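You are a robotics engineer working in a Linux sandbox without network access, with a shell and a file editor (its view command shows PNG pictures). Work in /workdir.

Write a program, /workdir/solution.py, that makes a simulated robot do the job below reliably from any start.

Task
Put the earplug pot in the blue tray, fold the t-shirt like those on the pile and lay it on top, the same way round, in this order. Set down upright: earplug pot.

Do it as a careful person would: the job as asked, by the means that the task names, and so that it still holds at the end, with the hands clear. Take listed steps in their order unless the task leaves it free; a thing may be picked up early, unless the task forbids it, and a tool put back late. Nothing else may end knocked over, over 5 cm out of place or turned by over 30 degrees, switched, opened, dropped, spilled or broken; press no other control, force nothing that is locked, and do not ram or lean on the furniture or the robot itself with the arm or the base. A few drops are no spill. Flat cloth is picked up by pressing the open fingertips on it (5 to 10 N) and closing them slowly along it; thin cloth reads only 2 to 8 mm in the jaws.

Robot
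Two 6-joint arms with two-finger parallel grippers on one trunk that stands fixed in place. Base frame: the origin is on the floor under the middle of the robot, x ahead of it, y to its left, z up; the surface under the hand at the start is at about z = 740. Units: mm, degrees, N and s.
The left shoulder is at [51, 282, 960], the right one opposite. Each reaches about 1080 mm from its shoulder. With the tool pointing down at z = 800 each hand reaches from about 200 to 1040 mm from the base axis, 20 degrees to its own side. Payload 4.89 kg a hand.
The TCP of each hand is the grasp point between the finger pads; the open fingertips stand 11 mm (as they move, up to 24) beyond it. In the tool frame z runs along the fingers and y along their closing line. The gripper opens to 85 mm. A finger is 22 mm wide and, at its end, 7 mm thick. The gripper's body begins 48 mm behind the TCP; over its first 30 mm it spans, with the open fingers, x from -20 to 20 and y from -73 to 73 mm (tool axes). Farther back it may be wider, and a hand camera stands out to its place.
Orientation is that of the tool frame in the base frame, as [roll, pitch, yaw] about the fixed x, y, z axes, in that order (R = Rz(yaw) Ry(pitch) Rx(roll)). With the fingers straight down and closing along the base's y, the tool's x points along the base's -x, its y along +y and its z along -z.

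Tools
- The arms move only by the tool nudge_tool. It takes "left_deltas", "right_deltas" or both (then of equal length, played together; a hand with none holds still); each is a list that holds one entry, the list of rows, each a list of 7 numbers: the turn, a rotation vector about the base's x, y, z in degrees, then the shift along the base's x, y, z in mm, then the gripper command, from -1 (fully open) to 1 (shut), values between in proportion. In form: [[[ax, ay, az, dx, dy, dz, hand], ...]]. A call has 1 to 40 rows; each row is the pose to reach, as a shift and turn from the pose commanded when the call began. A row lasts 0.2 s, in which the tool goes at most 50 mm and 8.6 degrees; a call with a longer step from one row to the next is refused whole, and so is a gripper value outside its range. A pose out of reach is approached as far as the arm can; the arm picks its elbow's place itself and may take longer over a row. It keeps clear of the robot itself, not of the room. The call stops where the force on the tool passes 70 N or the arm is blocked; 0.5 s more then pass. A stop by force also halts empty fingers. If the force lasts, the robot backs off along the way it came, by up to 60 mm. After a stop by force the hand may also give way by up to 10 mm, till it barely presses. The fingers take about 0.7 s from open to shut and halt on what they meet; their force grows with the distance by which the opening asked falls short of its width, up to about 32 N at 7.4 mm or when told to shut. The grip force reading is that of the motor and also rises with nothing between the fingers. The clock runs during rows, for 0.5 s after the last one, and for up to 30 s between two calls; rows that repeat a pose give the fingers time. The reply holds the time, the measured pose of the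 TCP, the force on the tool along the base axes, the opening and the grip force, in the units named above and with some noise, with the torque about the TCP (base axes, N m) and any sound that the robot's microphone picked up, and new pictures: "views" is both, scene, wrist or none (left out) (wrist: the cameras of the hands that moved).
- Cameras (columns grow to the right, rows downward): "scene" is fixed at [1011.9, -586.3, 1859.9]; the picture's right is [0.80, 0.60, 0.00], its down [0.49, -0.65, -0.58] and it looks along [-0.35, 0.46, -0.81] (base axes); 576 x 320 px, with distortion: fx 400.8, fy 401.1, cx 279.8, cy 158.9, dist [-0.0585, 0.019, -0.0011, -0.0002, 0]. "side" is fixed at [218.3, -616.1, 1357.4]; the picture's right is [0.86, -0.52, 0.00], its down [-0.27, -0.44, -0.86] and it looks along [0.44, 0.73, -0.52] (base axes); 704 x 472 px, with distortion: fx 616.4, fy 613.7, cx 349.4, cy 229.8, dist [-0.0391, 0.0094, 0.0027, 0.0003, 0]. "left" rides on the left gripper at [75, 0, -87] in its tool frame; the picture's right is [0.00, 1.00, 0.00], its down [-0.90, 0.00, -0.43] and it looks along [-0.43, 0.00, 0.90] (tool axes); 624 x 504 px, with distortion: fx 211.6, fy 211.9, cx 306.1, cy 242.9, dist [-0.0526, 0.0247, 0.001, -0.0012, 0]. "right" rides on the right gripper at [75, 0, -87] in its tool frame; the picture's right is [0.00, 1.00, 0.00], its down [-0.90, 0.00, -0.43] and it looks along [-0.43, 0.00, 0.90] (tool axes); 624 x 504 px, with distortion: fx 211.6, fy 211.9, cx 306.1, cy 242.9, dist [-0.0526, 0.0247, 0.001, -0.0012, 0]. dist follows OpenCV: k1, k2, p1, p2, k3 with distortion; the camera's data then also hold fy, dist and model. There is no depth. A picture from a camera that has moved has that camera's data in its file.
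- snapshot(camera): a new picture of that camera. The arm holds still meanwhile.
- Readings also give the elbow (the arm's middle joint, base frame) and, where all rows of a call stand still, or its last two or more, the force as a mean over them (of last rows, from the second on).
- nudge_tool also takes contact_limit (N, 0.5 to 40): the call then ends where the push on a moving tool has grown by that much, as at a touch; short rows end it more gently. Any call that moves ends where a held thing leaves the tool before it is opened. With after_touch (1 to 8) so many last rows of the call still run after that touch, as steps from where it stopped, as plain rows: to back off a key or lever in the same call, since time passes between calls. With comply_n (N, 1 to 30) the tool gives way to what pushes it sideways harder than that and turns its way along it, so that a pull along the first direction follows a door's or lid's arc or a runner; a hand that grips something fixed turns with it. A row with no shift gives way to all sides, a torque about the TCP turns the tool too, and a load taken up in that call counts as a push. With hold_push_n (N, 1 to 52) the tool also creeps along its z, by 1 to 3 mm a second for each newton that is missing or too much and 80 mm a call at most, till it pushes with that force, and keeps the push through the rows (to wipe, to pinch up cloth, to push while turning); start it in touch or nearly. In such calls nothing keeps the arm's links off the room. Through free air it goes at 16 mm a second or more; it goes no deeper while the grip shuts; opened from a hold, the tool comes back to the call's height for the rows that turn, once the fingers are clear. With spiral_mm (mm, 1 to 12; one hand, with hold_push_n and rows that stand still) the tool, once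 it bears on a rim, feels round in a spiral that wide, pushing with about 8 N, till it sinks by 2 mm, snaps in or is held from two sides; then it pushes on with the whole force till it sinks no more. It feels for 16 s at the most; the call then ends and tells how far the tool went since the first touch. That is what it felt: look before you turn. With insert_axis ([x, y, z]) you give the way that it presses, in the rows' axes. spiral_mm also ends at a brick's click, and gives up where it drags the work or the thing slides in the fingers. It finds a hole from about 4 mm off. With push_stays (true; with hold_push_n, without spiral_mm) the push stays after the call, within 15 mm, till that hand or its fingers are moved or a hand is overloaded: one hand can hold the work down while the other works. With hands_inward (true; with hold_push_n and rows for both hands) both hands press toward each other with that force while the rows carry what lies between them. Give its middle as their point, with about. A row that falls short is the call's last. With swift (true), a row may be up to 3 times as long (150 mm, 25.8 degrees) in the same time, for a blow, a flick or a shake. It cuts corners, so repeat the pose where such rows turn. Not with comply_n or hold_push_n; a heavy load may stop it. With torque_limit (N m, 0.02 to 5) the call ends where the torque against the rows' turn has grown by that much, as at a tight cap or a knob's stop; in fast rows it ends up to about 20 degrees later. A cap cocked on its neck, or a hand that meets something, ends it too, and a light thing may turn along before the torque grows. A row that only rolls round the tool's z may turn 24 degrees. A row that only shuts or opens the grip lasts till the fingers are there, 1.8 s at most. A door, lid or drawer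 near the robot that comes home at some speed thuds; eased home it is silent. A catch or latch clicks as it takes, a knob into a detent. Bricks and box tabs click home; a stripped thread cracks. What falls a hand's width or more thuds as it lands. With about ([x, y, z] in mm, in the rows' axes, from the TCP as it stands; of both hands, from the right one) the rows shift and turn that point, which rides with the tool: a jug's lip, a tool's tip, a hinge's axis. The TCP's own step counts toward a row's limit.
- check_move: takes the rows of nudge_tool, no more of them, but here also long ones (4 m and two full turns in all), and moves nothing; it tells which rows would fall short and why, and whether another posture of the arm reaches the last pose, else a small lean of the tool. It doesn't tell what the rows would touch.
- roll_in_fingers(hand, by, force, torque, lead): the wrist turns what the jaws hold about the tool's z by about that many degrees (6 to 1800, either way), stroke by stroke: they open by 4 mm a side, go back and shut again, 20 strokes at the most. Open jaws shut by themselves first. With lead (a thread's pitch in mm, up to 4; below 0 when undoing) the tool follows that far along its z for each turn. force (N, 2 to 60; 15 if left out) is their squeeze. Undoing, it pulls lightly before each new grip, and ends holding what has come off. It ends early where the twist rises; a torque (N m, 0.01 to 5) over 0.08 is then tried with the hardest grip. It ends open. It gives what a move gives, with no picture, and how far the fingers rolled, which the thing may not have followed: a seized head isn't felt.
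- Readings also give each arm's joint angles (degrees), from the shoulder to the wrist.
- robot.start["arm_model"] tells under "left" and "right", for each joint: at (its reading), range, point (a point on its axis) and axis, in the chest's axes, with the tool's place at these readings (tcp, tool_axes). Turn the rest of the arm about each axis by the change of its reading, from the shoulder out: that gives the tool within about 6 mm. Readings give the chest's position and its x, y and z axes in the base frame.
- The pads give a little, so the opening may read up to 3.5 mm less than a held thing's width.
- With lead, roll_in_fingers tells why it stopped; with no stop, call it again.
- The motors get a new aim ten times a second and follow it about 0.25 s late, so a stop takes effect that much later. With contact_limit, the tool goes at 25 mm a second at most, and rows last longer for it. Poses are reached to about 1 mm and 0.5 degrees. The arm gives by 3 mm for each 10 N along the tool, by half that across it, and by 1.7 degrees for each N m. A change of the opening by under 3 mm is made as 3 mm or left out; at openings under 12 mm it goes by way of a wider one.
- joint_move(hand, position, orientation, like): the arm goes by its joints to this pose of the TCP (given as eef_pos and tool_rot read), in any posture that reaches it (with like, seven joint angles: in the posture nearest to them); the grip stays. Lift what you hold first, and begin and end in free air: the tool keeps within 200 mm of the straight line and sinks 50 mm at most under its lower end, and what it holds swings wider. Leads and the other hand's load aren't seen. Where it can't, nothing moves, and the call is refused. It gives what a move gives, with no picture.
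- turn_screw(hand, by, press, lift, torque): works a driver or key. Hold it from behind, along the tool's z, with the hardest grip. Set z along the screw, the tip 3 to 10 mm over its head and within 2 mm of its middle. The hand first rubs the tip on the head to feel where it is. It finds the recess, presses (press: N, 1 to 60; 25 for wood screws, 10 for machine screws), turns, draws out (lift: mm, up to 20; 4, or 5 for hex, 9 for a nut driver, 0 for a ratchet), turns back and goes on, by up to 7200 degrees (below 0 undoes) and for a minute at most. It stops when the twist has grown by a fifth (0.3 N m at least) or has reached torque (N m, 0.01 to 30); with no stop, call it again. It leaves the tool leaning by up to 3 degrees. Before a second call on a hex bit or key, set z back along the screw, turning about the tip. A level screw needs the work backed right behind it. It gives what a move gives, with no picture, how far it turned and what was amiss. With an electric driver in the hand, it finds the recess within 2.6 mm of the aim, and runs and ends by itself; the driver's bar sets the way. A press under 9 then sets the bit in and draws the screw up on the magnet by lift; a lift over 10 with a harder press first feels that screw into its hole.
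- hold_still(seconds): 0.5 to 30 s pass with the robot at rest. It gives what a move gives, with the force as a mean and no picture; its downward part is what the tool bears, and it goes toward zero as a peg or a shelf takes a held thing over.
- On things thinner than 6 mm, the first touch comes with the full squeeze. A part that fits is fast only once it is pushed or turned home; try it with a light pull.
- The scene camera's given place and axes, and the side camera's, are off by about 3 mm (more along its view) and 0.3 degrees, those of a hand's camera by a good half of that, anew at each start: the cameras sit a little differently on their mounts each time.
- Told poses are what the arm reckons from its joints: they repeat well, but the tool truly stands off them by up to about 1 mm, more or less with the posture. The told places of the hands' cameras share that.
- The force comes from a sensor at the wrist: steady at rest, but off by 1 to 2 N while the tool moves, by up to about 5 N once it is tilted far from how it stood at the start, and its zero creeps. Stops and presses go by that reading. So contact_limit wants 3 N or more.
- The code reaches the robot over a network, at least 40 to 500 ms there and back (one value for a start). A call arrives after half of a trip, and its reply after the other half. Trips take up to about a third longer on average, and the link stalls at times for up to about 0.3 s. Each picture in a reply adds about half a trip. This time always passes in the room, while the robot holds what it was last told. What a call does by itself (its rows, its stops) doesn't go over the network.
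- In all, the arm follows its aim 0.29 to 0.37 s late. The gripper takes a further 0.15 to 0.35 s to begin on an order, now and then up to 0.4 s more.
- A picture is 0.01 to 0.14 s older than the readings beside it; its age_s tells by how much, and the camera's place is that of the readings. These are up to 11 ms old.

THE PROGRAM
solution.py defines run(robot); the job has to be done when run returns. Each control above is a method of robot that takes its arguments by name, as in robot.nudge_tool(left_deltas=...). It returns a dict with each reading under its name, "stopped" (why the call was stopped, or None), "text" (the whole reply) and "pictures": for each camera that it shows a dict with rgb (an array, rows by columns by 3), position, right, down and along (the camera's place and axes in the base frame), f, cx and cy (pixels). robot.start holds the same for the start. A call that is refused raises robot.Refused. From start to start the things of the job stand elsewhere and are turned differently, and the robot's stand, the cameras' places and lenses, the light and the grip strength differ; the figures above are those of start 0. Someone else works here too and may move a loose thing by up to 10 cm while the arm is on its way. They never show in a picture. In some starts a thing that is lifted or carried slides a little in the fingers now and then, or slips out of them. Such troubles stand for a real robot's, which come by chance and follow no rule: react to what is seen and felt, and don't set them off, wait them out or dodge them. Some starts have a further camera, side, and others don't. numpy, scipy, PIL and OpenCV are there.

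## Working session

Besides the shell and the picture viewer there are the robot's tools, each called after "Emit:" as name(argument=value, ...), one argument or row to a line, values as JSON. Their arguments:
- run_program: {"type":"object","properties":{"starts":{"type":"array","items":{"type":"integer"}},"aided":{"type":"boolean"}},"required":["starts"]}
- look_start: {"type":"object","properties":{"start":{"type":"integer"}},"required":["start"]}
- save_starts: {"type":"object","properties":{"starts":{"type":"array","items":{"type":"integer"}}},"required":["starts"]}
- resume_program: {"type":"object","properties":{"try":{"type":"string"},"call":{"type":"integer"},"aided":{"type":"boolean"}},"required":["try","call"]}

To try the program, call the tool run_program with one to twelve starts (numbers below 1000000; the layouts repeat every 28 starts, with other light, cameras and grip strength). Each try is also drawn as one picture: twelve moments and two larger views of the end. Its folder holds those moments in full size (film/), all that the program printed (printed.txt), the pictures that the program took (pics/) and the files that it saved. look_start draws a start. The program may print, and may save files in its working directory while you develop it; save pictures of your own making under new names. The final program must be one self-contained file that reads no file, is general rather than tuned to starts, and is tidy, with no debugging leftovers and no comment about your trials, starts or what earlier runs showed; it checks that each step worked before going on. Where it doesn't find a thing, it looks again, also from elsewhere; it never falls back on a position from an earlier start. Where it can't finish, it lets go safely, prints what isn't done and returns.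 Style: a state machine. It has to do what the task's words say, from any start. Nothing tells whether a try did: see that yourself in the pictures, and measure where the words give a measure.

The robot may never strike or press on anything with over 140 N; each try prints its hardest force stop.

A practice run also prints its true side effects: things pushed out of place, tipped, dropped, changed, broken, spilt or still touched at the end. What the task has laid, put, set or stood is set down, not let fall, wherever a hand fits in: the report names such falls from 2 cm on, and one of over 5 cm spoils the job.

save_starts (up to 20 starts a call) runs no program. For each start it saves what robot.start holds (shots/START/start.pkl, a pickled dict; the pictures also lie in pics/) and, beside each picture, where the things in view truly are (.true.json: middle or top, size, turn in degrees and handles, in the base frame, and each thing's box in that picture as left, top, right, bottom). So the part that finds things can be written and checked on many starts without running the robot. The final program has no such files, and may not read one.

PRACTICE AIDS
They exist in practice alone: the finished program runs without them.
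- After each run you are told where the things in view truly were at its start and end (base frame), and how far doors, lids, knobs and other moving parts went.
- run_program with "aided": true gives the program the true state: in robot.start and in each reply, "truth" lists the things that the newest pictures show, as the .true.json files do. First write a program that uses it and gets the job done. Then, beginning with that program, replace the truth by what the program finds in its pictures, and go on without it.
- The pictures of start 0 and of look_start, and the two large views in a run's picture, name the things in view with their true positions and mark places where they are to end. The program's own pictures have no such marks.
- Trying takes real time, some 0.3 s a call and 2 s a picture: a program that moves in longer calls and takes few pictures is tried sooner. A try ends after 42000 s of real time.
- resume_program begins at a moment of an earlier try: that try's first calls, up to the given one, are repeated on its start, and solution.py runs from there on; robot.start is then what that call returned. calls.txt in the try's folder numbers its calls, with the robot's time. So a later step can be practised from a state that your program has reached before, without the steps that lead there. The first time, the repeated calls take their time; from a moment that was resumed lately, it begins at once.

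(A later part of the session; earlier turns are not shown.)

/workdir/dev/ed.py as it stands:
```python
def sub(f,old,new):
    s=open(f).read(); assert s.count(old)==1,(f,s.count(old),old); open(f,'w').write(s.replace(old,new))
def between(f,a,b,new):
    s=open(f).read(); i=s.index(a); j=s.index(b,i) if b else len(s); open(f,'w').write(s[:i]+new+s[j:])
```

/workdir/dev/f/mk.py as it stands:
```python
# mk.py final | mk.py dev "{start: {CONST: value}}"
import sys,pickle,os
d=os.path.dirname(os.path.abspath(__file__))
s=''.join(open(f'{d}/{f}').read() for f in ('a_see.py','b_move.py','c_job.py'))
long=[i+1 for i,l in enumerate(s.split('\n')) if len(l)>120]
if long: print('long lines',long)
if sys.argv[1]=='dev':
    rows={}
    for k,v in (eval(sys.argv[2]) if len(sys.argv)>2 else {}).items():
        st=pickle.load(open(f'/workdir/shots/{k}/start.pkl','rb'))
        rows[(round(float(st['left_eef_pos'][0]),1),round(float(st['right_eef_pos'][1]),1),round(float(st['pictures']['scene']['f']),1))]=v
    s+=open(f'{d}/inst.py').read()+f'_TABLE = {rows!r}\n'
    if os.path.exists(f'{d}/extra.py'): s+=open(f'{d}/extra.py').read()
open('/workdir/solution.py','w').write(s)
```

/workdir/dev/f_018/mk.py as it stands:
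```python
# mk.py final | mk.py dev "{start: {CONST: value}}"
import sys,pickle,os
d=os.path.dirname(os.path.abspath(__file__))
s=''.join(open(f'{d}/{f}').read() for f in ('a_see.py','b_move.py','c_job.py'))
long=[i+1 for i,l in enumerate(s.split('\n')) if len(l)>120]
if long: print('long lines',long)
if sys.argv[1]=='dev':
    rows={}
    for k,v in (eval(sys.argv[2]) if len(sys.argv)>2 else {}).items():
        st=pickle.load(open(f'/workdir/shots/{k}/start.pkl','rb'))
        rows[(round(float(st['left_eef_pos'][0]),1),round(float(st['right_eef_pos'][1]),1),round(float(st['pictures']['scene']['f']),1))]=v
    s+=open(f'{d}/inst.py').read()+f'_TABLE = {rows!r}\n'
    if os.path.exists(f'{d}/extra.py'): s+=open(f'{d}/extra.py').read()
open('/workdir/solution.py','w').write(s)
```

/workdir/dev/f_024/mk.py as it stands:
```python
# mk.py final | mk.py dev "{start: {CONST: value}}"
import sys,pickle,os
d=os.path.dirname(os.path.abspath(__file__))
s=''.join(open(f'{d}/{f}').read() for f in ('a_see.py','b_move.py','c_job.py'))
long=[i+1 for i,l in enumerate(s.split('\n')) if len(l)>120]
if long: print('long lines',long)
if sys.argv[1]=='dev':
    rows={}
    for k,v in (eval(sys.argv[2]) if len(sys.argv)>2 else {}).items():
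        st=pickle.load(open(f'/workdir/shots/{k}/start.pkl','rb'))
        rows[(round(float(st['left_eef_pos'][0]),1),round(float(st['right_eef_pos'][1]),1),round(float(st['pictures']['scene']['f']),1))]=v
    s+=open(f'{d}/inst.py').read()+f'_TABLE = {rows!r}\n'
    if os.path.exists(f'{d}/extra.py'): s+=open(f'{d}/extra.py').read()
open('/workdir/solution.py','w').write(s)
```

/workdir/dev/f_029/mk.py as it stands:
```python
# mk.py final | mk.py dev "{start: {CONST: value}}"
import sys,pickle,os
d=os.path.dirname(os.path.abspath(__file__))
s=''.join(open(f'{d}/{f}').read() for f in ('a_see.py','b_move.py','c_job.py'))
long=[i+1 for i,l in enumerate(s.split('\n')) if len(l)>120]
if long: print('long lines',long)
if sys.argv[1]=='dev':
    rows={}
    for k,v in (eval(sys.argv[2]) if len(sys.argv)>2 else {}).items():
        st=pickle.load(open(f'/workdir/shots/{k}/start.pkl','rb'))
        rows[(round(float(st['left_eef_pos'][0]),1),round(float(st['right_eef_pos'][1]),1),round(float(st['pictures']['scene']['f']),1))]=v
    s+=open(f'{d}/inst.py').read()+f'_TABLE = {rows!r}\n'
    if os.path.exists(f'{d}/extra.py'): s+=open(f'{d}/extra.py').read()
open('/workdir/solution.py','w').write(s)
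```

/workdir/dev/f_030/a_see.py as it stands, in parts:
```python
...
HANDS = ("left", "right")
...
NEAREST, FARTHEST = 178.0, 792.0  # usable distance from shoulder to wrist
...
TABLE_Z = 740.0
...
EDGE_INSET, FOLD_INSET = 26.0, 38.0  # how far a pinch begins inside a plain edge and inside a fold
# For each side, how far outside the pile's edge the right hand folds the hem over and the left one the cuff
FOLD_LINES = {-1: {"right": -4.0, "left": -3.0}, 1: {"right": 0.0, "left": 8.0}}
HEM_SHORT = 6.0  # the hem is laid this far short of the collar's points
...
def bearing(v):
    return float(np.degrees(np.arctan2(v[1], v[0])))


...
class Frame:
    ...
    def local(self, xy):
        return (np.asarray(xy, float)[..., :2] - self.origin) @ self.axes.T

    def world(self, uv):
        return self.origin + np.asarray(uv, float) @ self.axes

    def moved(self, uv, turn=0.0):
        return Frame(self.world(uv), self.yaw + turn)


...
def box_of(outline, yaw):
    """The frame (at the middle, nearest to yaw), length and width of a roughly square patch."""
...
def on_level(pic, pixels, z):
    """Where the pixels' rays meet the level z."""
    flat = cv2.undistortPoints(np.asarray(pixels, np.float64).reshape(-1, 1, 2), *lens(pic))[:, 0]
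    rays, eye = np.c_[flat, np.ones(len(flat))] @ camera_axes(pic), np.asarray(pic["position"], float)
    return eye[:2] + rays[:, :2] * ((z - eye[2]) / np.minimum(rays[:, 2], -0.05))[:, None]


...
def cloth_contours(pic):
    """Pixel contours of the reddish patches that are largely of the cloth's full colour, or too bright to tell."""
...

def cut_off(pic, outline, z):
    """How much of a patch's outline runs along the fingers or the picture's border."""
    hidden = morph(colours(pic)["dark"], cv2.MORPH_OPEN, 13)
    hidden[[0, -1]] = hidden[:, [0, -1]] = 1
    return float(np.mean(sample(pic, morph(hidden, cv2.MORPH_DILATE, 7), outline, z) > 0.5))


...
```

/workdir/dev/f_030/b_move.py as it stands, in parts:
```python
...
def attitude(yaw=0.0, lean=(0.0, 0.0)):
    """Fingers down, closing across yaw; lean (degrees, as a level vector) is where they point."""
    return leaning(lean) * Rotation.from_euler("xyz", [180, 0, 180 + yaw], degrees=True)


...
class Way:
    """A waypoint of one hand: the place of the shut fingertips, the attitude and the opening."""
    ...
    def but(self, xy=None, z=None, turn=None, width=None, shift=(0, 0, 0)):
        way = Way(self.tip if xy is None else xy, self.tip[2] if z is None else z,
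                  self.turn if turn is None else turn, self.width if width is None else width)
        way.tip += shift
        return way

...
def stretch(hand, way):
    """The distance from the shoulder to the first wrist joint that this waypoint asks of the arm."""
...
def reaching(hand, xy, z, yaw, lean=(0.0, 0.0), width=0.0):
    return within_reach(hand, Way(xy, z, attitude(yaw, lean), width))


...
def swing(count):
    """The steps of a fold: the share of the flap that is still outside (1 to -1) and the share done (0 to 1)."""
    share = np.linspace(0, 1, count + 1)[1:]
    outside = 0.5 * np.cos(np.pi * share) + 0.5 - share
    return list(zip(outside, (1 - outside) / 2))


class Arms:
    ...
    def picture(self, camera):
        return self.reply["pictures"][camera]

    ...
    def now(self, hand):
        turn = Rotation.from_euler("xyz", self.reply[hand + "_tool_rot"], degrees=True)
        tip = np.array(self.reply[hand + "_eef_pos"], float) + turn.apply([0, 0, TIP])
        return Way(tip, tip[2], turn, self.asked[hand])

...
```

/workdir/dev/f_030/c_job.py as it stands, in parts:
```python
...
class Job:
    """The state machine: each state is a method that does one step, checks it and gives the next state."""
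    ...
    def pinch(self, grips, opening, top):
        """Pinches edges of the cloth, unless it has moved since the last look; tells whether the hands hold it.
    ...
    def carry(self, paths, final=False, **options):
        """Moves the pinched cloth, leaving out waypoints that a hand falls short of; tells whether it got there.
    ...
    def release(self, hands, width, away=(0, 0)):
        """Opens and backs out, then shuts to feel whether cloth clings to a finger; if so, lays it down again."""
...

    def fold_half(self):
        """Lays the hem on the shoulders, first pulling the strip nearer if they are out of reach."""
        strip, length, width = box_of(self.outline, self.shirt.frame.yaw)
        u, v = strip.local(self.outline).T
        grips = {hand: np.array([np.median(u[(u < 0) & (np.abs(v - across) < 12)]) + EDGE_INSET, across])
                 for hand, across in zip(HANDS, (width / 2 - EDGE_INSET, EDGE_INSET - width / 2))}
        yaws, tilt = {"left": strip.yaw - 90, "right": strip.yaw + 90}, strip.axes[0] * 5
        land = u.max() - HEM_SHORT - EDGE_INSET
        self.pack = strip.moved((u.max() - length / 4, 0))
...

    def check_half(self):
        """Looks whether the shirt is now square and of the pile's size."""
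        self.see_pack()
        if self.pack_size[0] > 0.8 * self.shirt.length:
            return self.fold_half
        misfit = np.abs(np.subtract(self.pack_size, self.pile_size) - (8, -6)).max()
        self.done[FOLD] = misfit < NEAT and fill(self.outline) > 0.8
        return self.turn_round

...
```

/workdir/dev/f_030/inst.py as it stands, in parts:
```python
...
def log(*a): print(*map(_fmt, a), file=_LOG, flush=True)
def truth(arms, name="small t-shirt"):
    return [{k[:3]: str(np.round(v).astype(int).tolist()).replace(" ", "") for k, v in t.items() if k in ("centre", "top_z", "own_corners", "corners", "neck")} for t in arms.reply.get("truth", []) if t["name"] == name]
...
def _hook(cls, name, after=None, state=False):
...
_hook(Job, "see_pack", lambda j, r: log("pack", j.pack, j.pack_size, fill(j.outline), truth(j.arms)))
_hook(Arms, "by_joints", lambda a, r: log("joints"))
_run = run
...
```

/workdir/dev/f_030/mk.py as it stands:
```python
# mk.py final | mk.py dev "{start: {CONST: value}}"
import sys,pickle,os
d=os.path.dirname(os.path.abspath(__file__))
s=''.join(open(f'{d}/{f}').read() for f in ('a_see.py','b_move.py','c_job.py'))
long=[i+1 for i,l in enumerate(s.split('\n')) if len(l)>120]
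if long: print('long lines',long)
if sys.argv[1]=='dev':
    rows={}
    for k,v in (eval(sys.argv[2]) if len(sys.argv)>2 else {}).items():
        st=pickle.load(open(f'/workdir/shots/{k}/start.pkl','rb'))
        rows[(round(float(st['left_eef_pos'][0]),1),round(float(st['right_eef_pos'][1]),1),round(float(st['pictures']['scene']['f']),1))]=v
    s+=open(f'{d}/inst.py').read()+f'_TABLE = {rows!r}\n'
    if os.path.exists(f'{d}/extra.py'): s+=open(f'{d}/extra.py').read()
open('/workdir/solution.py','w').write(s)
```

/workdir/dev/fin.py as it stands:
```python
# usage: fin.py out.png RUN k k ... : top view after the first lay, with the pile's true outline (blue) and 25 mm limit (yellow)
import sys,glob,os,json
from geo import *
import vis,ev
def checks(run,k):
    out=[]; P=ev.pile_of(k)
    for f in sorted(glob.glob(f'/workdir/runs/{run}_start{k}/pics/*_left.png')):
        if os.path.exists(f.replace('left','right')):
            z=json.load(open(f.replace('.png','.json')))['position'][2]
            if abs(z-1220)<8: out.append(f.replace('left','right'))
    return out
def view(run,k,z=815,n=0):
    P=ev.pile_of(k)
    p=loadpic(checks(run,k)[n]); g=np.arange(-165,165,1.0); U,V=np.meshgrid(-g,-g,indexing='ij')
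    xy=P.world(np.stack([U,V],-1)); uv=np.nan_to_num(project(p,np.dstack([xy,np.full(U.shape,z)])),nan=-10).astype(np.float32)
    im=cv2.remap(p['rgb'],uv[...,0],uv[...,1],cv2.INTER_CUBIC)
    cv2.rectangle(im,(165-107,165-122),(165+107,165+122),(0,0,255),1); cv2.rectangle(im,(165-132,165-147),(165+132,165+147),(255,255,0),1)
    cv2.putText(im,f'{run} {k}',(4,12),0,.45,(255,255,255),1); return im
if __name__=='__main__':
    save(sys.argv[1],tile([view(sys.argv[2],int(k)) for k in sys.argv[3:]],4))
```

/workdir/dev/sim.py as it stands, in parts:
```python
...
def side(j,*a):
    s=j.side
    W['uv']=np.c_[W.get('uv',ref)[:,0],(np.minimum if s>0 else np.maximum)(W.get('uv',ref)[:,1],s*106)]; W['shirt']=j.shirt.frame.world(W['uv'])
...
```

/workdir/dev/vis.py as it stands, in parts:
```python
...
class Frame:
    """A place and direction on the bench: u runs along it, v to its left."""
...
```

```bash
cd /workdir/dev; python - <<'E'
from ed import *
sub('f/a_see.py','FOLD_LINES = {-1: {"right": -4.0, "left": -3.0}, 1: {"right": 0.0, "left": 8.0}}',
 'FOLD_LINES = {-1: {"right": -11.0, "left": -4.0}, 1: {"right": -7.0, "left": 7.0}}')
sub('f/a_see.py','''# For each side, how far outside the pile's edge the right hand folds the hem over and the left one the cuff
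''','''# For each side, how far outside the pile's edge the right hand folds the hem over and the left one the cuff;
# the hem end is made narrower, so that it stays hidden under the shoulders
''')
sub('f/a_see.py','''def cut_off(pic, outline, z):''','''def edge_offset(pic, frame):
    """How far left of the frame's axis an edge of lying cloth runs past its origin; None if none shows there."""
    seen = [frame.local(on_level(pic, contour, TABLE_Z + 5)) for contour in cloth_contours(pic)]
    near = [v for uv in seen for u, v in uv if abs(u) < 35 and abs(v) < 45]
    return float(np.median(near)) if len(near) > 15 else None


def cut_off(pic, outline, z):''')
between('f/c_job.py','    def fold_half(self):','    def check_half(self):','''    def strip_in_hand(self, strip, hem, shoulders, width):
        """The strip's frame, turned about the hem to where each hand's camera shows the shoulder on its side."""
        offsets = [edge_offset(self.arms.picture(hand), strip.moved((shoulders, across)))
                   for hand, across in zip(HANDS, (width / 2, -width / 2))]
        offsets = [offset for offset in offsets if offset is not None] or [0.0]
        return strip.moved((hem, 0), bearing((shoulders - hem, np.mean(offsets)))).moved((-hem, 0))

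    def fold_half(self):
        """Lays the hem on the shoulders, first pulling the strip nearer if they are out of reach.

        A pulled strip may swing round, so the hands look for the shoulders again from the top of their way.
        """
        strip, length, width = box_of(self.outline, self.shirt.frame.yaw)
        u, v = strip.local(self.outline).T
        aside = np.ptp(v[u < u.min() + 60]) / 2 - EDGE_INSET
        grips = {hand: np.array([np.median(u[(u < 0) & (np.abs(v - across) < 12)]) + EDGE_INSET, across])
                 for hand, across in zip(HANDS, (aside, -aside))}
        yaws, tilt = {"left": strip.yaw - 90, "right": strip.yaw + 90}, strip.axes[0] * 5
        hem, land = np.mean([uv[0] for uv in grips.values()]), u.max() - HEM_SHORT - EDGE_INSET
        self.pack = strip.moved((u.max() - length / 4, 0))
        if not self.pinch({hand: (strip.world(uv), strip.yaw + 180, yaws[hand], tilt) for hand, uv in grips.items()},
                          36, TABLE_Z + 4):
            return self.check_half

        def landing(pull):
            return Way(strip.world((land - pull, -aside)), TABLE_Z + 30, attitude(90, (0, 18)))

        pull = next((pull for pull in range(0, 250, 5) if stretch("right", landing(pull)) < FARTHEST - 10), 250)
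        if pull:
            paths = {hand: [self.arms.now(hand).but(z=TABLE_Z + 12),
                            reaching(hand, strip.world(uv - [pull + 6, 0]), TABLE_Z + 16, yaws[hand], tilt)]
                     for hand, uv in grips.items()}
            if not self.carry(paths, speed=110):
                return self.check_half
            strip, self.pack = strip.moved((-pull, 0)), self.pack.moved((-pull, 0))

        def arc(hand, steps, seen):
            start, flap = strip.world(grips[hand]), (land - grips[hand][0]) / 2
            end = seen.world((land + grips[hand][0] - seen.local(start)[0], grips[hand][1]))
            amend = end - strip.world((land, grips[hand][1]))
            lean = strip.axes[1] * (14 if hand == "right" else 0) - 3 * tilt
            return [reaching(hand, start + strip.axes[0] * flap * (1 - outside) + amend * max(0, -outside),
                             TABLE_Z + 12 + 16 * done + 0.88 * flap * (1 - abs(outside) ** 1.4), yaws[hand],
                             tilt + lean * done) for outside, done in steps]

        if self.carry({hand: arc(hand, swing(20)[:10], strip) for hand in HANDS}, views="wrist"):
            seen = self.strip_in_hand(strip, hem, u.max() - 90, width)
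            if self.carry({hand: arc(hand, swing(20)[10:], seen) for hand in HANDS}, final=True):
                self.release(grips, 28)
        return self.check_half

''')
sub('f/c_job.py','- (8, -6)).max()','- (8, -8)).max()')
sub('f/inst.py','''_hook(Arms, "by_joints"''','''_sih = Job.strip_in_hand
def strip_in_hand(self, strip, hem, shoulders, width):
    r = _sih(self, strip, hem, shoulders, width)
    log("inhand", strip, hem, shoulders, width, [edge_offset(self.arms.picture(h), strip.moved((shoulders, a))) for h, a in zip(HANDS, (width / 2, -width / 2))], r, truth(self.arms))
    return r
Job.strip_in_hand = strip_in_hand
_hook(Arms, "by_joints"''')
E
python f/mk.py final; for s in 1 2 3; do timeout 180 python sim2.py 6 $s | tail -2 | cut -c1-200; done; sed -n 1,200p sim2.py | cut -c1-170 | head -70
```

```text
1 hem [439. 338.] 1 pile [ 521. -149.] -3 Done.
2 hem [413. 356.] 3 pile [ 576. -210.] -3 Done.
3 hem [474. 295.] 2 pile [ 619. -262.] 2 Done.
"""Dry run of sim.py on a randomly changed layout, following the joints along every row."""
import sys,re,numpy as np
src=open('sim.py').read()
seed=int(sys.argv[2])
src=src.replace("h=np.array([(0,181)","""rng=np.random.default_rng(seed)
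if seed:
    while True:
        sh=m.Frame((rng.uniform(320,505),rng.uniform(150,370)),rng.uniform(-5,5)); pl=m.Frame((rng.uniform(475,650),rng.uniform(-380,-105)),rng.uniform(-15,8))
        tr=np.array([rng.uniform(690,925),rng.uniform(-380,-95)]); po=np.array([rng.uniform(630,935),rng.uniform(-245,60)])
        hh=np.array([(0,181),(290,181),(279,217),(375,277),(450,150),(475,85),(494,60),(484,30)],float); S=sh.world(np.vstack([hh,hh[::-1]*[1,-1]])); PL=m.square(pl,244,2
        if m.gap(m.resample(PL),S)>45 and m.gap(m.resample(TR),S)>45 and m.gap(m.resample(TR),PL)>15 and min(m.gap(po,S),m.gap(po,PL),m.gap(po,TR))>40 and pl.origin[0]-12
    T['small t-shirt']['own_corners']=[[*sh.world((0,-181)),742],[*sh.world((0,181)),742]]
    T['folded t-shirt'].update(centre=[*pl.origin,792],yaw=pl.yaw-90); T['tray']['top']=[*tr,744]; T['earplug pot']['centre']=[*po,766]
    print(seed,'hem',sh.origin.round(),round(sh.yaw),'pile',pl.origin.round(),round(pl.yaw),end=' ')
h=np.array([(0,181)""")
src=src.replace("J=m.Job","""rob.start=dict(rob.start,pictures=pics(rob))
class Arm:
    def __init__(s,h):
        a=rob.start['arm_model'][h]; k=[0,1,3,4,5,6]; s.h=h
        s.q0=np.array(a['at'])[k]; s.q=s.q0.copy(); s.rg=np.array(a['range'])[k]; s.p=np.array(a['point'])[k]+[0,0,960]; s.ax=np.array(a['axis'])[k]; s.ax/=np.linalg.norm
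        s.t=np.array(a['tcp'])+[0,0,960]; s.R=np.array(a['tool_axes']).T
    def fk(s,q):
        M,t,Jp,Ja=np.eye(3),np.zeros(3),[],[]
        for p,a,d in zip(s.p,s.ax,np.radians(q-s.q0)):
            Jp.append(M@p+t); Ja.append(M@a); r=cv2.Rodrigues(a*d)[0]; t=t+M@(p-r@p); M=M@r
        return M@s.t+t,M@s.R,np.array(Jp),np.array(Ja)
    def go(s,pos,rot):
        q=s.q.copy()
        for _ in range(25):
            p,r,Jp,Ja=s.fk(q); e=np.r_[pos-p,200*cv2.Rodrigues(rot@r.T)[0][:,0]]
            if np.abs(e).max()<.2: break
            Jm=np.c_[np.cross(Ja,p-Jp),200*Ja].T; q=q+np.degrees(np.linalg.solve(Jm.T@Jm+25*np.eye(6),Jm.T@e))
        s.q=q; mg=np.minimum(q-s.rg[:,0],s.rg[:,1]-q); mg[4]=min(mg[4],abs(q[4])-15); mg[2]=min(q[2]-12,164-q[2])
        return np.abs(e).max(),mg
AR={h:Arm(h) for h in m.HANDS}; BAD={}
_n=rob.nudge_tool
def tracked(**k):
    f=sys._getframe(); names=[]
    while f:
        if isinstance(f.f_locals.get('self'),m.Job) and f.f_code.co_name!='new': names.append(f.f_code.co_name)
        f=f.f_back
    for h in m.HANDS:
        for r in k.get(h+'_deltas',[[]])[0]:
            e,mg=AR[h].go(np.add(rob.st[h+'_eef_pos'],r[3:6]),(R.from_rotvec(r[:3],degrees=True)*R.from_euler('xyz',rob.st[h+'_tool_rot'],degrees=True)).as_matrix())
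            if e>1 or mg.min()<4: BAD[('/'.join(names[::-1]),h[0],int(mg.argmin())+1)]=(round(e),round(AR[h].q[mg.argmin()]))
    return _n(**k)
rob.nudge_tool=tracked
J=m.Job""")
src=src.replace("print('calls',rob.n,'time',round(rob.st['time']),'cpu',round(time.process_time()-t0,1))","print('   BAD',BAD) if BAD else None")
exec(src)
```

```bash
cd /workdir/dev; python f/mk.py dev; python -c "import ast;ast.parse(open('/workdir/solution.py').read())"; tail -2 /workdir/solution.py | cut -c1-100
```

```text
    _run(robot)
_TABLE = {}
```

Emit:
run_program(
  starts=[179,26,24,43,48,97,45,174,156,163],
  aided=true,
)

```text
start 179: the program ran to its end; ended at 146 s after 46 calls; force stops 0; side effects: none; picture: runs/034_start179/film.png
truly, at the start (base frame, mm): earplug pot middle [652.0, 11.0, 766.0], turned -32.0 degrees; tray top [820.0, -202.0, 744.0], turned -83.0 degrees; small t-shirt middle [702.0, 281.0, 742.0], its own corners (two of the hem, then the upper outer ends) [[449.0, 90.0, 742.0], [436.0, 454.0, 742.0], [819.0, 560.0, 743.0], [838.0, 11.0, 743.0]], the middle of its top edge [926.0, 289.0, 742.0], 100% lying open; folded t-shirt middle [558.0, -166.0, 792.0], turned -90.0 degrees; folded t-shirt middle [565.0, -160.0, 771.0], turned -89.0 degrees; folded t-shirt middle [557.0, -168.0, 750.0], turned -91.0 degrees; blue tray middle [820.0, -202.0, 757.0], turned -83.0 degrees
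truly, at the end (base frame, mm): earplug pot middle [818.0, -202.0, 770.0], turned 15.0 degrees; tray top [820.0, -202.0, 744.0], turned -83.0 degrees; small t-shirt middle [547.0, -170.0, 815.0], its own corners (two of the hem, then the upper outer ends) [[645.0, -117.0, 806.0], [631.0, -215.0, 806.0], [596.0, -133.0, 815.0], [615.0, -209.0, 824.0]], the middle of its top edge [683.0, -171.0, 797.0], 29% lying open; folded t-shirt middle [558.0, -166.0, 792.0], turned -90.0 degrees; folded t-shirt middle [565.0, -160.0, 771.0], turned -89.0 degrees; folded t-shirt middle [557.0, -168.0, 750.0], turned -91.0 degrees; blue tray middle [820.0, -202.0, 757.0], turned -83.0 degrees
Done.

start 26: the program ran to its end; ended at 151 s after 48 calls; force stops 0; side effects: none; picture: runs/034_start26/film.png
truly, at the start (base frame, mm): earplug pot middle [795.0, -191.0, 766.0], turned 176.0 degrees; tray top [864.0, -351.0, 744.0], turned -66.0 degrees; small t-shirt middle [736.0, 193.0, 742.0], its own corners (two of the hem, then the upper outer ends) [[478.0, 8.0, 742.0], [475.0, 373.0, 742.0], [860.0, 469.0, 743.0], [866.0, -80.0, 743.0]], the middle of its top edge [960.0, 195.0, 742.0], 100% lying open; folded t-shirt middle [568.0, -248.0, 792.0], turned -87.0 degrees; folded t-shirt middle [576.0, -239.0, 771.0], turned -86.0 degrees; folded t-shirt middle [570.0, -248.0, 750.0], turned -88.0 degrees; blue tray middle [864.0, -351.0, 757.0], turned -66.0 degrees
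truly, at the end (base frame, mm): earplug pot middle [864.0, -353.0, 770.0], turned 174.0 degrees; tray top [864.0, -351.0, 744.0], turned -66.0 degrees; small t-shirt middle [561.0, -255.0, 815.0], its own corners (two of the hem, then the upper outer ends) [[662.0, -216.0, 811.0], [661.0, -292.0, 811.0], [598.0, -210.0, 818.0], [614.0, -285.0, 820.0]], the middle of its top edge [691.0, -249.0, 801.0], 28% lying open; folded t-shirt middle [568.0, -248.0, 792.0], turned -87.0 degrees; folded t-shirt middle [576.0, -239.0, 771.0], turned -86.0 degrees; folded t-shirt middle [570.0, -248.0, 750.0], turned -88.0 degrees; blue tray middle [864.0, -351.0, 757.0], turned -66.0 degrees
Done.

start 24: the program ran to its end; ended at 177 s after 51 calls; force stops 0; side effects: none; picture: runs/034_start24/film.png
truly, at the start (base frame, mm): earplug pot middle [828.0, -6.0, 766.0], turned 73.0 degrees; tray top [899.0, -123.0, 744.0], turned -120.0 degrees; small t-shirt middle [726.0, 358.0, 742.0], its own corners (two of the hem, then the upper outer ends) [[466.0, 176.0, 742.0], [467.0, 541.0, 742.0], [853.0, 632.0, 743.0], [852.0, 83.0, 743.0]], the middle of its top edge [950.0, 357.0, 742.0], 100% lying open; folded t-shirt middle [619.0, -57.0, 792.0], turned -78.0 degrees; folded t-shirt middle [625.0, -46.0, 771.0], turned -77.0 degrees; folded t-shirt middle [621.0, -53.0, 750.0], turned -80.0 degrees; blue tray middle [899.0, -123.0, 757.0], turned -120.0 degrees
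truly, at the end (base frame, mm): earplug pot middle [903.0, -124.0, 770.0], turned 87.0 degrees; tray top [899.0, -123.0, 744.0], turned -120.0 degrees; small t-shirt middle [604.0, -68.0, 815.0], its own corners (two of the hem, then the upper outer ends) [[691.0, -1.0, 806.0], [709.0, -101.0, 811.0], [641.0, -6.0, 820.0], [639.0, -139.0, 821.0]], the middle of its top edge [738.0, -35.0, 803.0], 27% lying open; folded t-shirt middle [619.0, -57.0, 792.0], turned -78.0 degrees; folded t-shirt middle [625.0, -46.0, 771.0], turned -77.0 degrees; folded t-shirt middle [621.0, -53.0, 750.0], turned -80.0 degrees; blue tray middle [899.0, -123.0, 757.0], turned -120.0 degrees
Done.

start 43: the program ran to its end; ended at 162 s after 50 calls; force stops 0; side effects: none; picture: runs/034_start43/film.png
truly, at the start (base frame, mm): earplug pot middle [750.0, 69.0, 766.0], turned 49.0 degrees; tray top [850.0, -153.0, 744.0], turned -83.0 degrees; small t-shirt middle [739.0, 346.0, 742.0], its own corners (two of the hem, then the upper outer ends) [[477.0, 167.0, 742.0], [482.0, 532.0, 742.0], [870.0, 618.0, 743.0], [862.0, 70.0, 743.0]], the middle of its top edge [963.0, 343.0, 742.0], 100% lying open; folded t-shirt middle [615.0, -150.0, 792.0], turned -92.0 degrees; folded t-shirt middle [619.0, -146.0, 771.0], turned -91.0 degrees; folded t-shirt middle [614.0, -154.0, 750.0], turned -94.0 degrees; blue tray middle [850.0, -153.0, 757.0], turned -83.0 degrees
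truly, at the end (base frame, mm): earplug pot middle [851.0, -157.0, 770.0], turned 50.0 degrees; tray top [850.0, -153.0, 744.0], turned -83.0 degrees; small t-shirt middle [608.0, -148.0, 814.0], its own corners (two of the hem, then the upper outer ends) [[707.0, -95.0, 807.0], [702.0, -203.0, 816.0], [672.0, -117.0, 810.0], [658.0, -176.0, 823.0]], the middle of its top edge [738.0, -150.0, 796.0], 29% lying open; folded t-shirt middle [615.0, -150.0, 792.0], turned -92.0 degrees; folded t-shirt middle [619.0, -146.0, 771.0], turned -91.0 degrees; folded t-shirt middle [614.0, -154.0, 750.0], turned -94.0 degrees; blue tray middle [850.0, -153.0, 757.0], turned -83.0 degrees
Done.

start 48: the program ran to its end; ended at 162 s after 46 calls; force stops 0; side effects: none; picture: runs/034_start48/film.png
truly, at the start (base frame, mm): earplug pot middle [694.0, -4.0, 766.0], turned 165.0 degrees; tray top [829.0, -222.0, 744.0], turned -144.0 degrees; small t-shirt middle [705.0, 279.0, 742.0], its own corners (two of the hem, then the upper outer ends) [[455.0, 84.0, 742.0], [437.0, 449.0, 742.0], [818.0, 560.0, 743.0], [845.0, 11.0, 743.0]], the middle of its top edge [929.0, 290.0, 742.0], 100% lying open; folded t-shirt middle [569.0, -213.0, 792.0], turned -91.0 degrees; folded t-shirt middle [574.0, -207.0, 771.0], turned -90.0 degrees; folded t-shirt middle [567.0, -215.0, 750.0], turned -92.0 degrees; blue tray middle [829.0, -222.0, 757.0], turned -144.0 degrees
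truly, at the end (base frame, mm): earplug pot middle [828.0, -220.0, 770.0], turned 165.0 degrees; tray top [829.0, -222.0, 744.0], turned -144.0 degrees; small t-shirt middle [562.0, -208.0, 816.0], its own corners (two of the hem, then the upper outer ends) [[644.0, -177.0, 830.0], [660.0, -251.0, 815.0], [610.0, -179.0, 816.0], [618.0, -239.0, 822.0]], the middle of its top edge [687.0, -212.0, 802.0], 27% lying open; folded t-shirt middle [569.0, -213.0, 792.0], turned -91.0 degrees; folded t-shirt middle [574.0, -207.0, 771.0], turned -90.0 degrees; folded t-shirt middle [567.0, -215.0, 750.0], turned -92.0 degrees; blue tray middle [829.0, -222.0, 757.0], turned -144.0 degrees
Done.

start 97: the program ran to its end; ended at 153 s after 46 calls; force stops 0; side effects: none; picture: runs/034_start97/film.png
truly, at the start (base frame, mm): earplug pot middle [827.0, -234.0, 766.0], turned 160.0 degrees; tray top [824.0, -370.0, 744.0], turned -78.0 degrees; small t-shirt middle [689.0, 161.0, 742.0], its own corners (two of the hem, then the upper outer ends) [[430.0, -23.0, 742.0], [428.0, 342.0, 742.0], [815.0, 436.0, 743.0], [817.0, -113.0, 742.0]], the middle of its top edge [913.0, 162.0, 742.0], 100% lying open; folded t-shirt middle [588.0, -362.0, 792.0], turned -92.0 degrees; folded t-shirt middle [593.0, -358.0, 771.0], turned -91.0 degrees; folded t-shirt middle [587.0, -366.0, 750.0], turned -93.0 degrees; blue tray middle [824.0, -370.0, 757.0], turned -78.0 degrees
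truly, at the end (base frame, mm): earplug pot middle [820.0, -372.0, 770.0], turned 169.0 degrees; tray top [824.0, -370.0, 744.0], turned -78.0 degrees; small t-shirt middle [577.0, -372.0, 813.0], its own corners (two of the hem, then the upper outer ends) [[685.0, -336.0, 807.0], [669.0, -426.0, 810.0], [624.0, -333.0, 811.0], [624.0, -423.0, 819.0]], the middle of its top edge [709.0, -368.0, 802.0], 29% lying open; folded t-shirt middle [588.0, -362.0, 792.0], turned -92.0 degrees; folded t-shirt middle [593.0, -358.0, 771.0], turned -91.0 degrees; folded t-shirt middle [587.0, -366.0, 750.0], turned -93.0 degrees; blue tray middle [824.0, -370.0, 757.0], turned -78.0 degrees
Done.

start 45: the program ran to its end; ended at 152 s after 47 calls; force stops 0; side effects: none; picture: runs/034_start45/film.png
truly, at the start (base frame, mm): earplug pot middle [818.0, -22.0, 766.0], turned -26.0 degrees; tray top [888.0, -140.0, 744.0], turned -54.0 degrees; small t-shirt middle [698.0, 315.0, 742.0], its own corners (two of the hem, then the upper outer ends) [[445.0, 124.0, 742.0], [433.0, 489.0, 742.0], [816.0, 594.0, 743.0], [834.0, 45.0, 742.0]], the middle of its top edge [922.0, 323.0, 742.0], 100% lying open; folded t-shirt middle [564.0, -107.0, 792.0], turned -91.0 degrees; folded t-shirt middle [569.0, -102.0, 771.0], turned -90.0 degrees; folded t-shirt middle [563.0, -110.0, 750.0], turned -93.0 degrees
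truly, at the end (base frame, mm): earplug pot middle [886.0, -140.0, 770.0], turned -26.0 degrees; tray top [888.0, -140.0, 744.0], turned -54.0 degrees; small t-shirt middle [560.0, -109.0, 815.0], its own corners (two of the hem, then the upper outer ends) [[653.0, -60.0, 811.0], [639.0, -166.0, 813.0], [607.0, -72.0, 822.0], [623.0, -152.0, 825.0]], the middle of its top edge [691.0, -105.0, 792.0], 29% lying open; folded t-shirt middle [564.0, -107.0, 792.0], turned -91.0 degrees; folded t-shirt middle [569.0, -102.0, 771.0], turned -90.0 degrees; folded t-shirt middle [563.0, -110.0, 750.0], turned -93.0 degrees; blue tray middle [888.0, -140.0, 757.0], turned -54.0 degrees
Done.

start 174: the program ran to its end; ended at 154 s after 46 calls; force stops 0; side effects: none; picture: runs/034_start174/film.png
truly, at the start (base frame, mm): earplug pot middle [853.0, -108.0, 766.0], turned -40.0 degrees; tray top [770.0, -310.0, 744.0], turned -114.0 degrees; small t-shirt middle [709.0, 213.0, 742.0], its own corners (two of the hem, then the upper outer ends) [[448.0, 32.0, 742.0], [451.0, 397.0, 742.0], [838.0, 486.0, 743.0], [834.0, -62.0, 743.0]], the middle of its top edge [933.0, 211.0, 742.0], 100% lying open; folded t-shirt middle [528.0, -282.0, 792.0], turned -85.0 degrees; folded t-shirt middle [535.0, -271.0, 771.0], turned -83.0 degrees; folded t-shirt middle [530.0, -280.0, 750.0], turned -86.0 degrees; blue tray middle [770.0, -310.0, 757.0], turned -114.0 degrees
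truly, at the end (base frame, mm): earplug pot middle [770.0, -312.0, 770.0], turned -40.0 degrees; tray top [770.0, -310.0, 744.0], turned -114.0 degrees; small t-shirt middle [526.0, -292.0, 814.0], its own corners (two of the hem, then the upper outer ends) [[624.0, -243.0, 812.0], [635.0, -332.0, 807.0], [569.0, -243.0, 822.0], [583.0, -335.0, 823.0]], the middle of its top edge [651.0, -275.0, 797.0], 28% lying open; folded t-shirt middle [528.0, -282.0, 792.0], turned -85.0 degrees; folded t-shirt middle [535.0, -271.0, 771.0], turned -83.0 degrees; folded t-shirt middle [530.0, -280.0, 750.0], turned -86.0 degrees; blue tray middle [770.0, -310.0, 757.0], turned -114.0 degrees
Done.

start 156: the program ran to its end; ended at 152 s after 46 calls; force stops 0; side effects: none; picture: runs/034_start156/film.png
truly, at the start (base frame, mm): earplug pot middle [861.0, -18.0, 766.0], turned 122.0 degrees; tray top [900.0, -129.0, 744.0], turned -69.0 degrees; small t-shirt middle [787.0, 339.0, 742.0], its own corners (two of the hem, then the upper outer ends) [[520.0, 168.0, 742.0], [535.0, 533.0, 742.0], [925.0, 608.0, 742.0], [902.0, 60.0, 742.0]], the middle of its top edge [1011.0, 330.0, 742.0], 100% lying open; folded t-shirt middle [632.0, -161.0, 792.0], turned -84.0 degrees; folded t-shirt middle [639.0, -150.0, 771.0], turned -82.0 degrees; folded t-shirt middle [635.0, -159.0, 750.0], turned -85.0 degrees
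truly, at the end (base frame, mm): earplug pot middle [904.0, -125.0, 770.0], turned 117.0 degrees; tray top [900.0, -129.0, 744.0], turned -69.0 degrees; small t-shirt middle [625.0, -156.0, 814.0], its own corners (two of the hem, then the upper outer ends) [[725.0, -96.0, 810.0], [732.0, -198.0, 814.0], [678.0, -105.0, 811.0], [679.0, -193.0, 822.0]], the middle of its top edge [746.0, -134.0, 803.0], 28% lying open; folded t-shirt middle [632.0, -161.0, 792.0], turned -84.0 degrees; folded t-shirt middle [639.0, -150.0, 771.0], turned -82.0 degrees; folded t-shirt middle [635.0, -159.0, 750.0], turned -85.0 degrees; blue tray middle [900.0, -129.0, 757.0], turned -69.0 degrees
Done.

start 163: the program ran to its end; ended at 141 s after 46 calls; force stops 0; side effects: none; picture: runs/034_start163/film.png
truly, at the start (base frame, mm): earplug pot middle [717.0, -14.0, 766.0], turned -116.0 degrees; tray top [716.0, -133.0, 744.0], turned -80.0 degrees; small t-shirt middle [641.0, 387.0, 742.0], its own corners (two of the hem, then the upper outer ends) [[375.0, 213.0, 742.0], [388.0, 578.0, 742.0], [777.0, 656.0, 743.0], [758.0, 108.0, 743.0]], the middle of its top edge [865.0, 379.0, 742.0], 100% lying open; folded t-shirt middle [470.0, -53.0, 792.0], turned -88.0 degrees; folded t-shirt middle [478.0, -46.0, 771.0], turned -87.0 degrees; folded t-shirt middle [470.0, -54.0, 750.0], turned -90.0 degrees; blue tray middle [716.0, -133.0, 757.0], turned -80.0 degrees
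truly, at the end (base frame, mm): earplug pot middle [716.0, -131.0, 770.0], turned -77.0 degrees; tray top [716.0, -133.0, 744.0], turned -80.0 degrees; small t-shirt middle [467.0, -54.0, 813.0], its own corners (two of the hem, then the upper outer ends) [[554.0, -4.0, 807.0], [557.0, -93.0, 810.0], [522.0, -12.0, 818.0], [519.0, -104.0, 822.0]], the middle of its top edge [599.0, -59.0, 790.0], 29% lying open; folded t-shirt middle [470.0, -53.0, 792.0], turned -88.0 degrees; folded t-shirt middle [478.0, -46.0, 771.0], turned -87.0 degrees; folded t-shirt middle [470.0, -54.0, 750.0], turned -90.0 degrees; blue tray middle [716.0, -133.0, 757.0], turned -80.0 degrees
Done.
```

```bash
cd /workdir/dev; python fin.py o.png 034 179 26 24 43 48 97 45 174 156 163 | tail -3 | cut -c1-200; python hm.py 034; python - <<'E'
import glob,re,numpy as np,ev
from vis import Frame
for d in sorted(glob.glob('/workdir/runs/034_start*')):
    L=open(d+'/log.txt').read().split('\n')
    for l in L:
        if l.startswith('inhand'):
            n=[float(x) for x in re.findall(r'-?\d+\.\d+',l.split('({')[0])]
            S=Frame(n[:2],n[2]); N=Frame(n[-3:-1],n[-1])
            try: nk=(S.local(ev.arr(l,'nec')).round(),N.local(ev.arr(l,'nec')).round())
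            except Exception: nk=None
            print(d[-8:],re.findall(r'\([^{]*?\)',l)[0],'turn',round(n[-1]-n[2],1),'neck old/new',nk)
    print('    ',' '.join(l[3:] for l in L if l.startswith('==') and 'pot' not in l))
E
```

```text
034 k | side | half | turned | hang | at pile | laid
[[156  -4  40 -11  78  -8  68  -8  81  -7  84 -11 102]
 [163   0  49  14  94  14  81  12  72  13  75  12  89]
 [174  -4  51  -8  89 -17  66 -12  71 -14  72 -11  90]
 [179   2  61  -3  52  -3  52  -1  77  -2  83   5  98]
 [ 24   4  53 -21  63 -17  51 -10  81 -11  84  -8 102]
 [ 26  -4  47  -5  74  -6  67   0  65  -3  66  -3  76]
 [ 43   1  68   1  68   1  61   3  87   2  92   0 108]
 [ 45  -2  55   5  67   9  50  -1  84   1  90  -9 106]
 [ 48  -2  37  -6  74  -6  62  -5  64  -8  66  -3  74]
 [ 97  -2  59  -7  56  -5  48  -7  79 -17  71 -14  91]]
[95.5 -1.1 52.1 -4.2 71.5 -3.8 60.6 -3.  76.2 -4.7 78.3 -4.2 93.5]
[62.3  2.7  9.   8.8 12.7  9.4  9.8  6.9  7.4  8.2  9.   7.7 11.3]
[ 2.3  4.2  1.2  6.5  2.3  5.9  4.9  8.4 -2.1  8.3  0.2 10.  -1.3]
start156 (-1.14, 2.4) turn 0.1 neck old/new (array([233.,   6.]), array([233.,   5.]))
     survey view_shirt fold_side check_side fold_side check_side fold_half check_half turn_round turn_round lift_pack lay_pack pat_pack check_pile
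start163 (2.2, -0.54) turn 0.1 neck old/new (array([235.,   2.]), array([235.,   1.]))
     survey view_shirt fold_side check_side fold_side check_side fold_half check_half turn_round turn_round lift_pack lay_pack pat_pack check_pile
start174 (1.56, -1.60) turn 0.0 neck old/new (array([234.,  -7.]), array([234.,  -7.]))
     survey view_shirt fold_side check_side fold_side check_side fold_half check_half turn_round turn_round lift_pack lay_pack pat_pack check_pile
start179 (15.0, 17.7) turn 2.5 neck old/new (array([240.,  17.]), array([240.,  -3.]))
     survey view_shirt fold_side check_side fold_side check_side fold_half check_half turn_round turn_round lift_pack lay_pack pat_pack check_pile
_start24 (-5.5, 9.9) turn 0.3 neck old/new (array([241.,  -7.]), array([241., -10.]))
     survey view_shirt fold_side check_side fold_side check_side fold_half check_half turn_round turn_round lift_pack lay_pack pat_pack check_pile
_start26 (-19.6, -19.0) turn -2.9 neck old/new (array([236., -26.]), array([237.,  -3.]))
     survey view_shirt fold_side check_side fold_side check_side fold_half check_half turn_round turn_round lift_pack lay_pack pat_pack check_pile
_start43 (2.9, 7.0) turn 0.8 neck old/new (array([243.,  16.]), array([243.,  10.]))
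     survey view_shirt fold_side view_shirt fold_side check_side fold_side check_side fold_half check_half turn_round turn_round lift_pack lay_pack pat_pack check_pile
_start45 (-1.60, -2.6) turn -0.3 neck old/new (array([236.,  -5.]), array([236.,  -2.]))
     survey view_shirt fold_side check_side fold_side check_side fold_half check_half turn_round turn_round lift_pack lay_pack pat_pack check_pile
_start48 (7.3, 7.8) turn 1.1 neck old/new (array([232.,   9.]), array([232.,   1.]))
     survey view_shirt fold_side check_side fold_side check_side fold_half check_half turn_round turn_round lift_pack lay_pack pat_pack check_pile
_start97 (-12.5, -16.7) turn -2.2 neck old/new (array([239., -21.]), array([240.,  -4.]))
     survey view_shirt fold_side check_side fold_side check_side fold_half check_half turn_round turn_round lift_pack lay_pack pat_pack check_pile
```

View /workdir/dev/o.png

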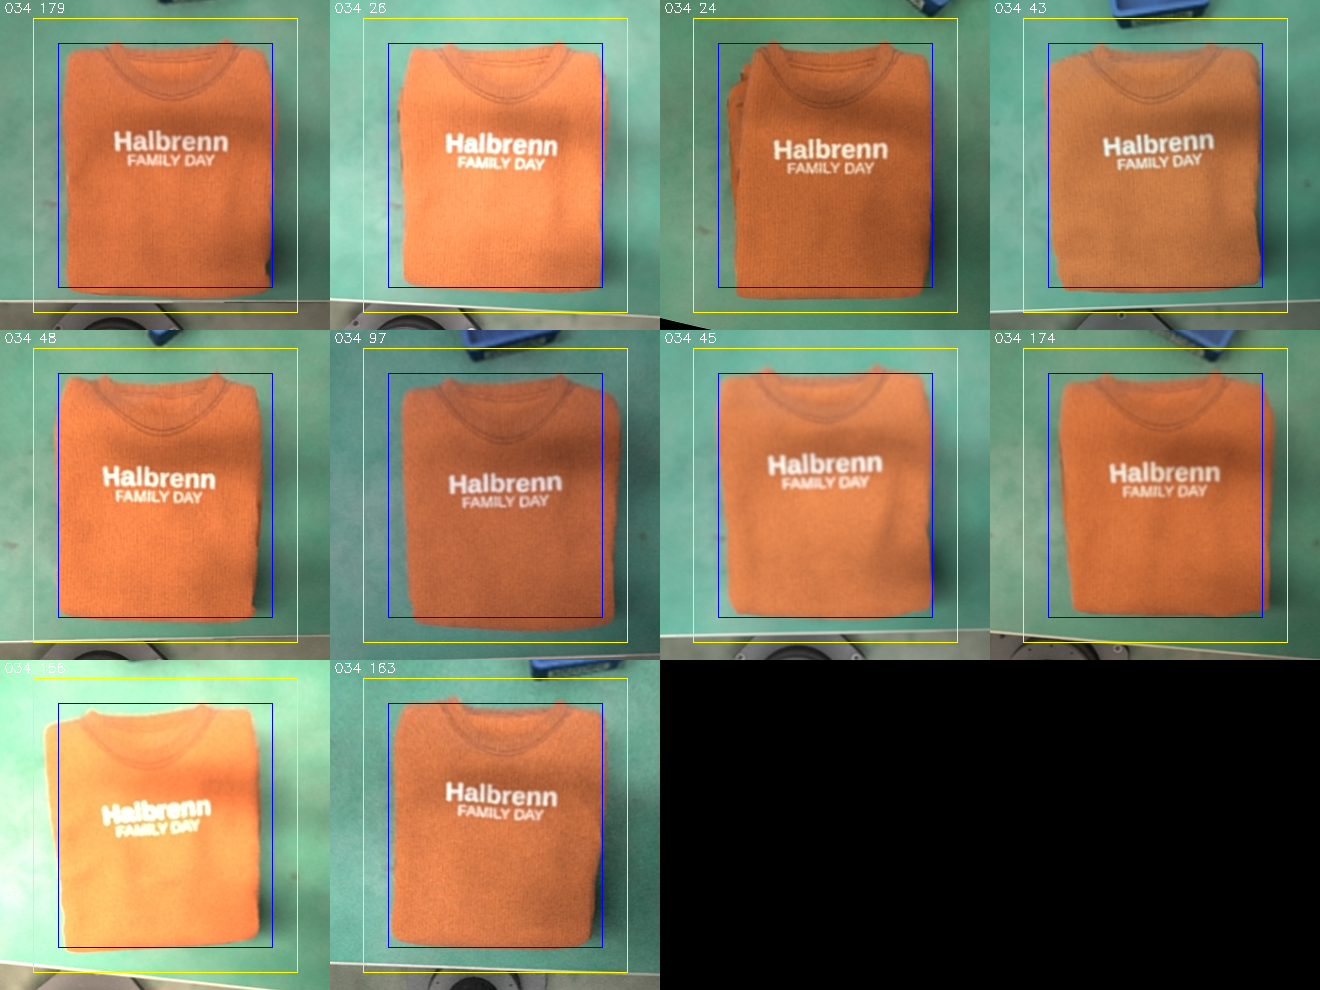

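```bash
cd /workdir/dev; ls; wc -l f/*.py; ls /workdir | head -80
```

```text
all.py
build.sh
c95.py
cmp.py
co.py
crop.py
d30.py
dbg.py
e1.py
e2.py
e3.py
ed.py
ev.py
ex.npy
ex.py
ex2.npy
ex2.py
ex3.py
f
f_018
f_024
f_029
f_030
fake.py
fin.py
geo.py
hf.py
hg.py
hm.py
hs.py
job.py
job_0.py
job_a.py
job_a_v1.py
job_b.py
job_b_v1.py
job_old.py
job_p.py
job_r.py
job_r1.py
lib0.py
log.txt
m1.png
m2.png
mkr.sh
mkvar.py
mont.py
mot.py
nk.py
nk2.py
nk3.py
nk4.py
nk5.py
nl.py
o.png
o2.png
obl.py
oc.py
old_sol.py
op.py
pat.py
pc.py
pc2.py
pk.py
pk2.py
pk3.py
pv.py
r1.txt
r2.txt
reach.py
rel.py
sf.py
sim.py
sim2.py
sk.py
solution_016.py
solution_024.py
solution_030.py
sv.py
t_all.py
t_col.py
t_pall.py
t_pd.py
t_pf.py
t_pile.py
t_pot.py
t_pv.py
t_px.py
t_tall.py
t_tr.py
top.py
var.py
vis.py
vis2.py
vis2_old.py
vis3.py
wd.py
wp.py
  503 f/a_see.py
  180 f/b_move.py
  580 f/c_job.py
   26 f/extra_lay.py
   25 f/extra_tip.py
   23 f/extra_tipfull.py
   78 f/inst.py
   14 f/mk.py
 1429 total
dev
pics
runs
shots
solution.py
start0
```

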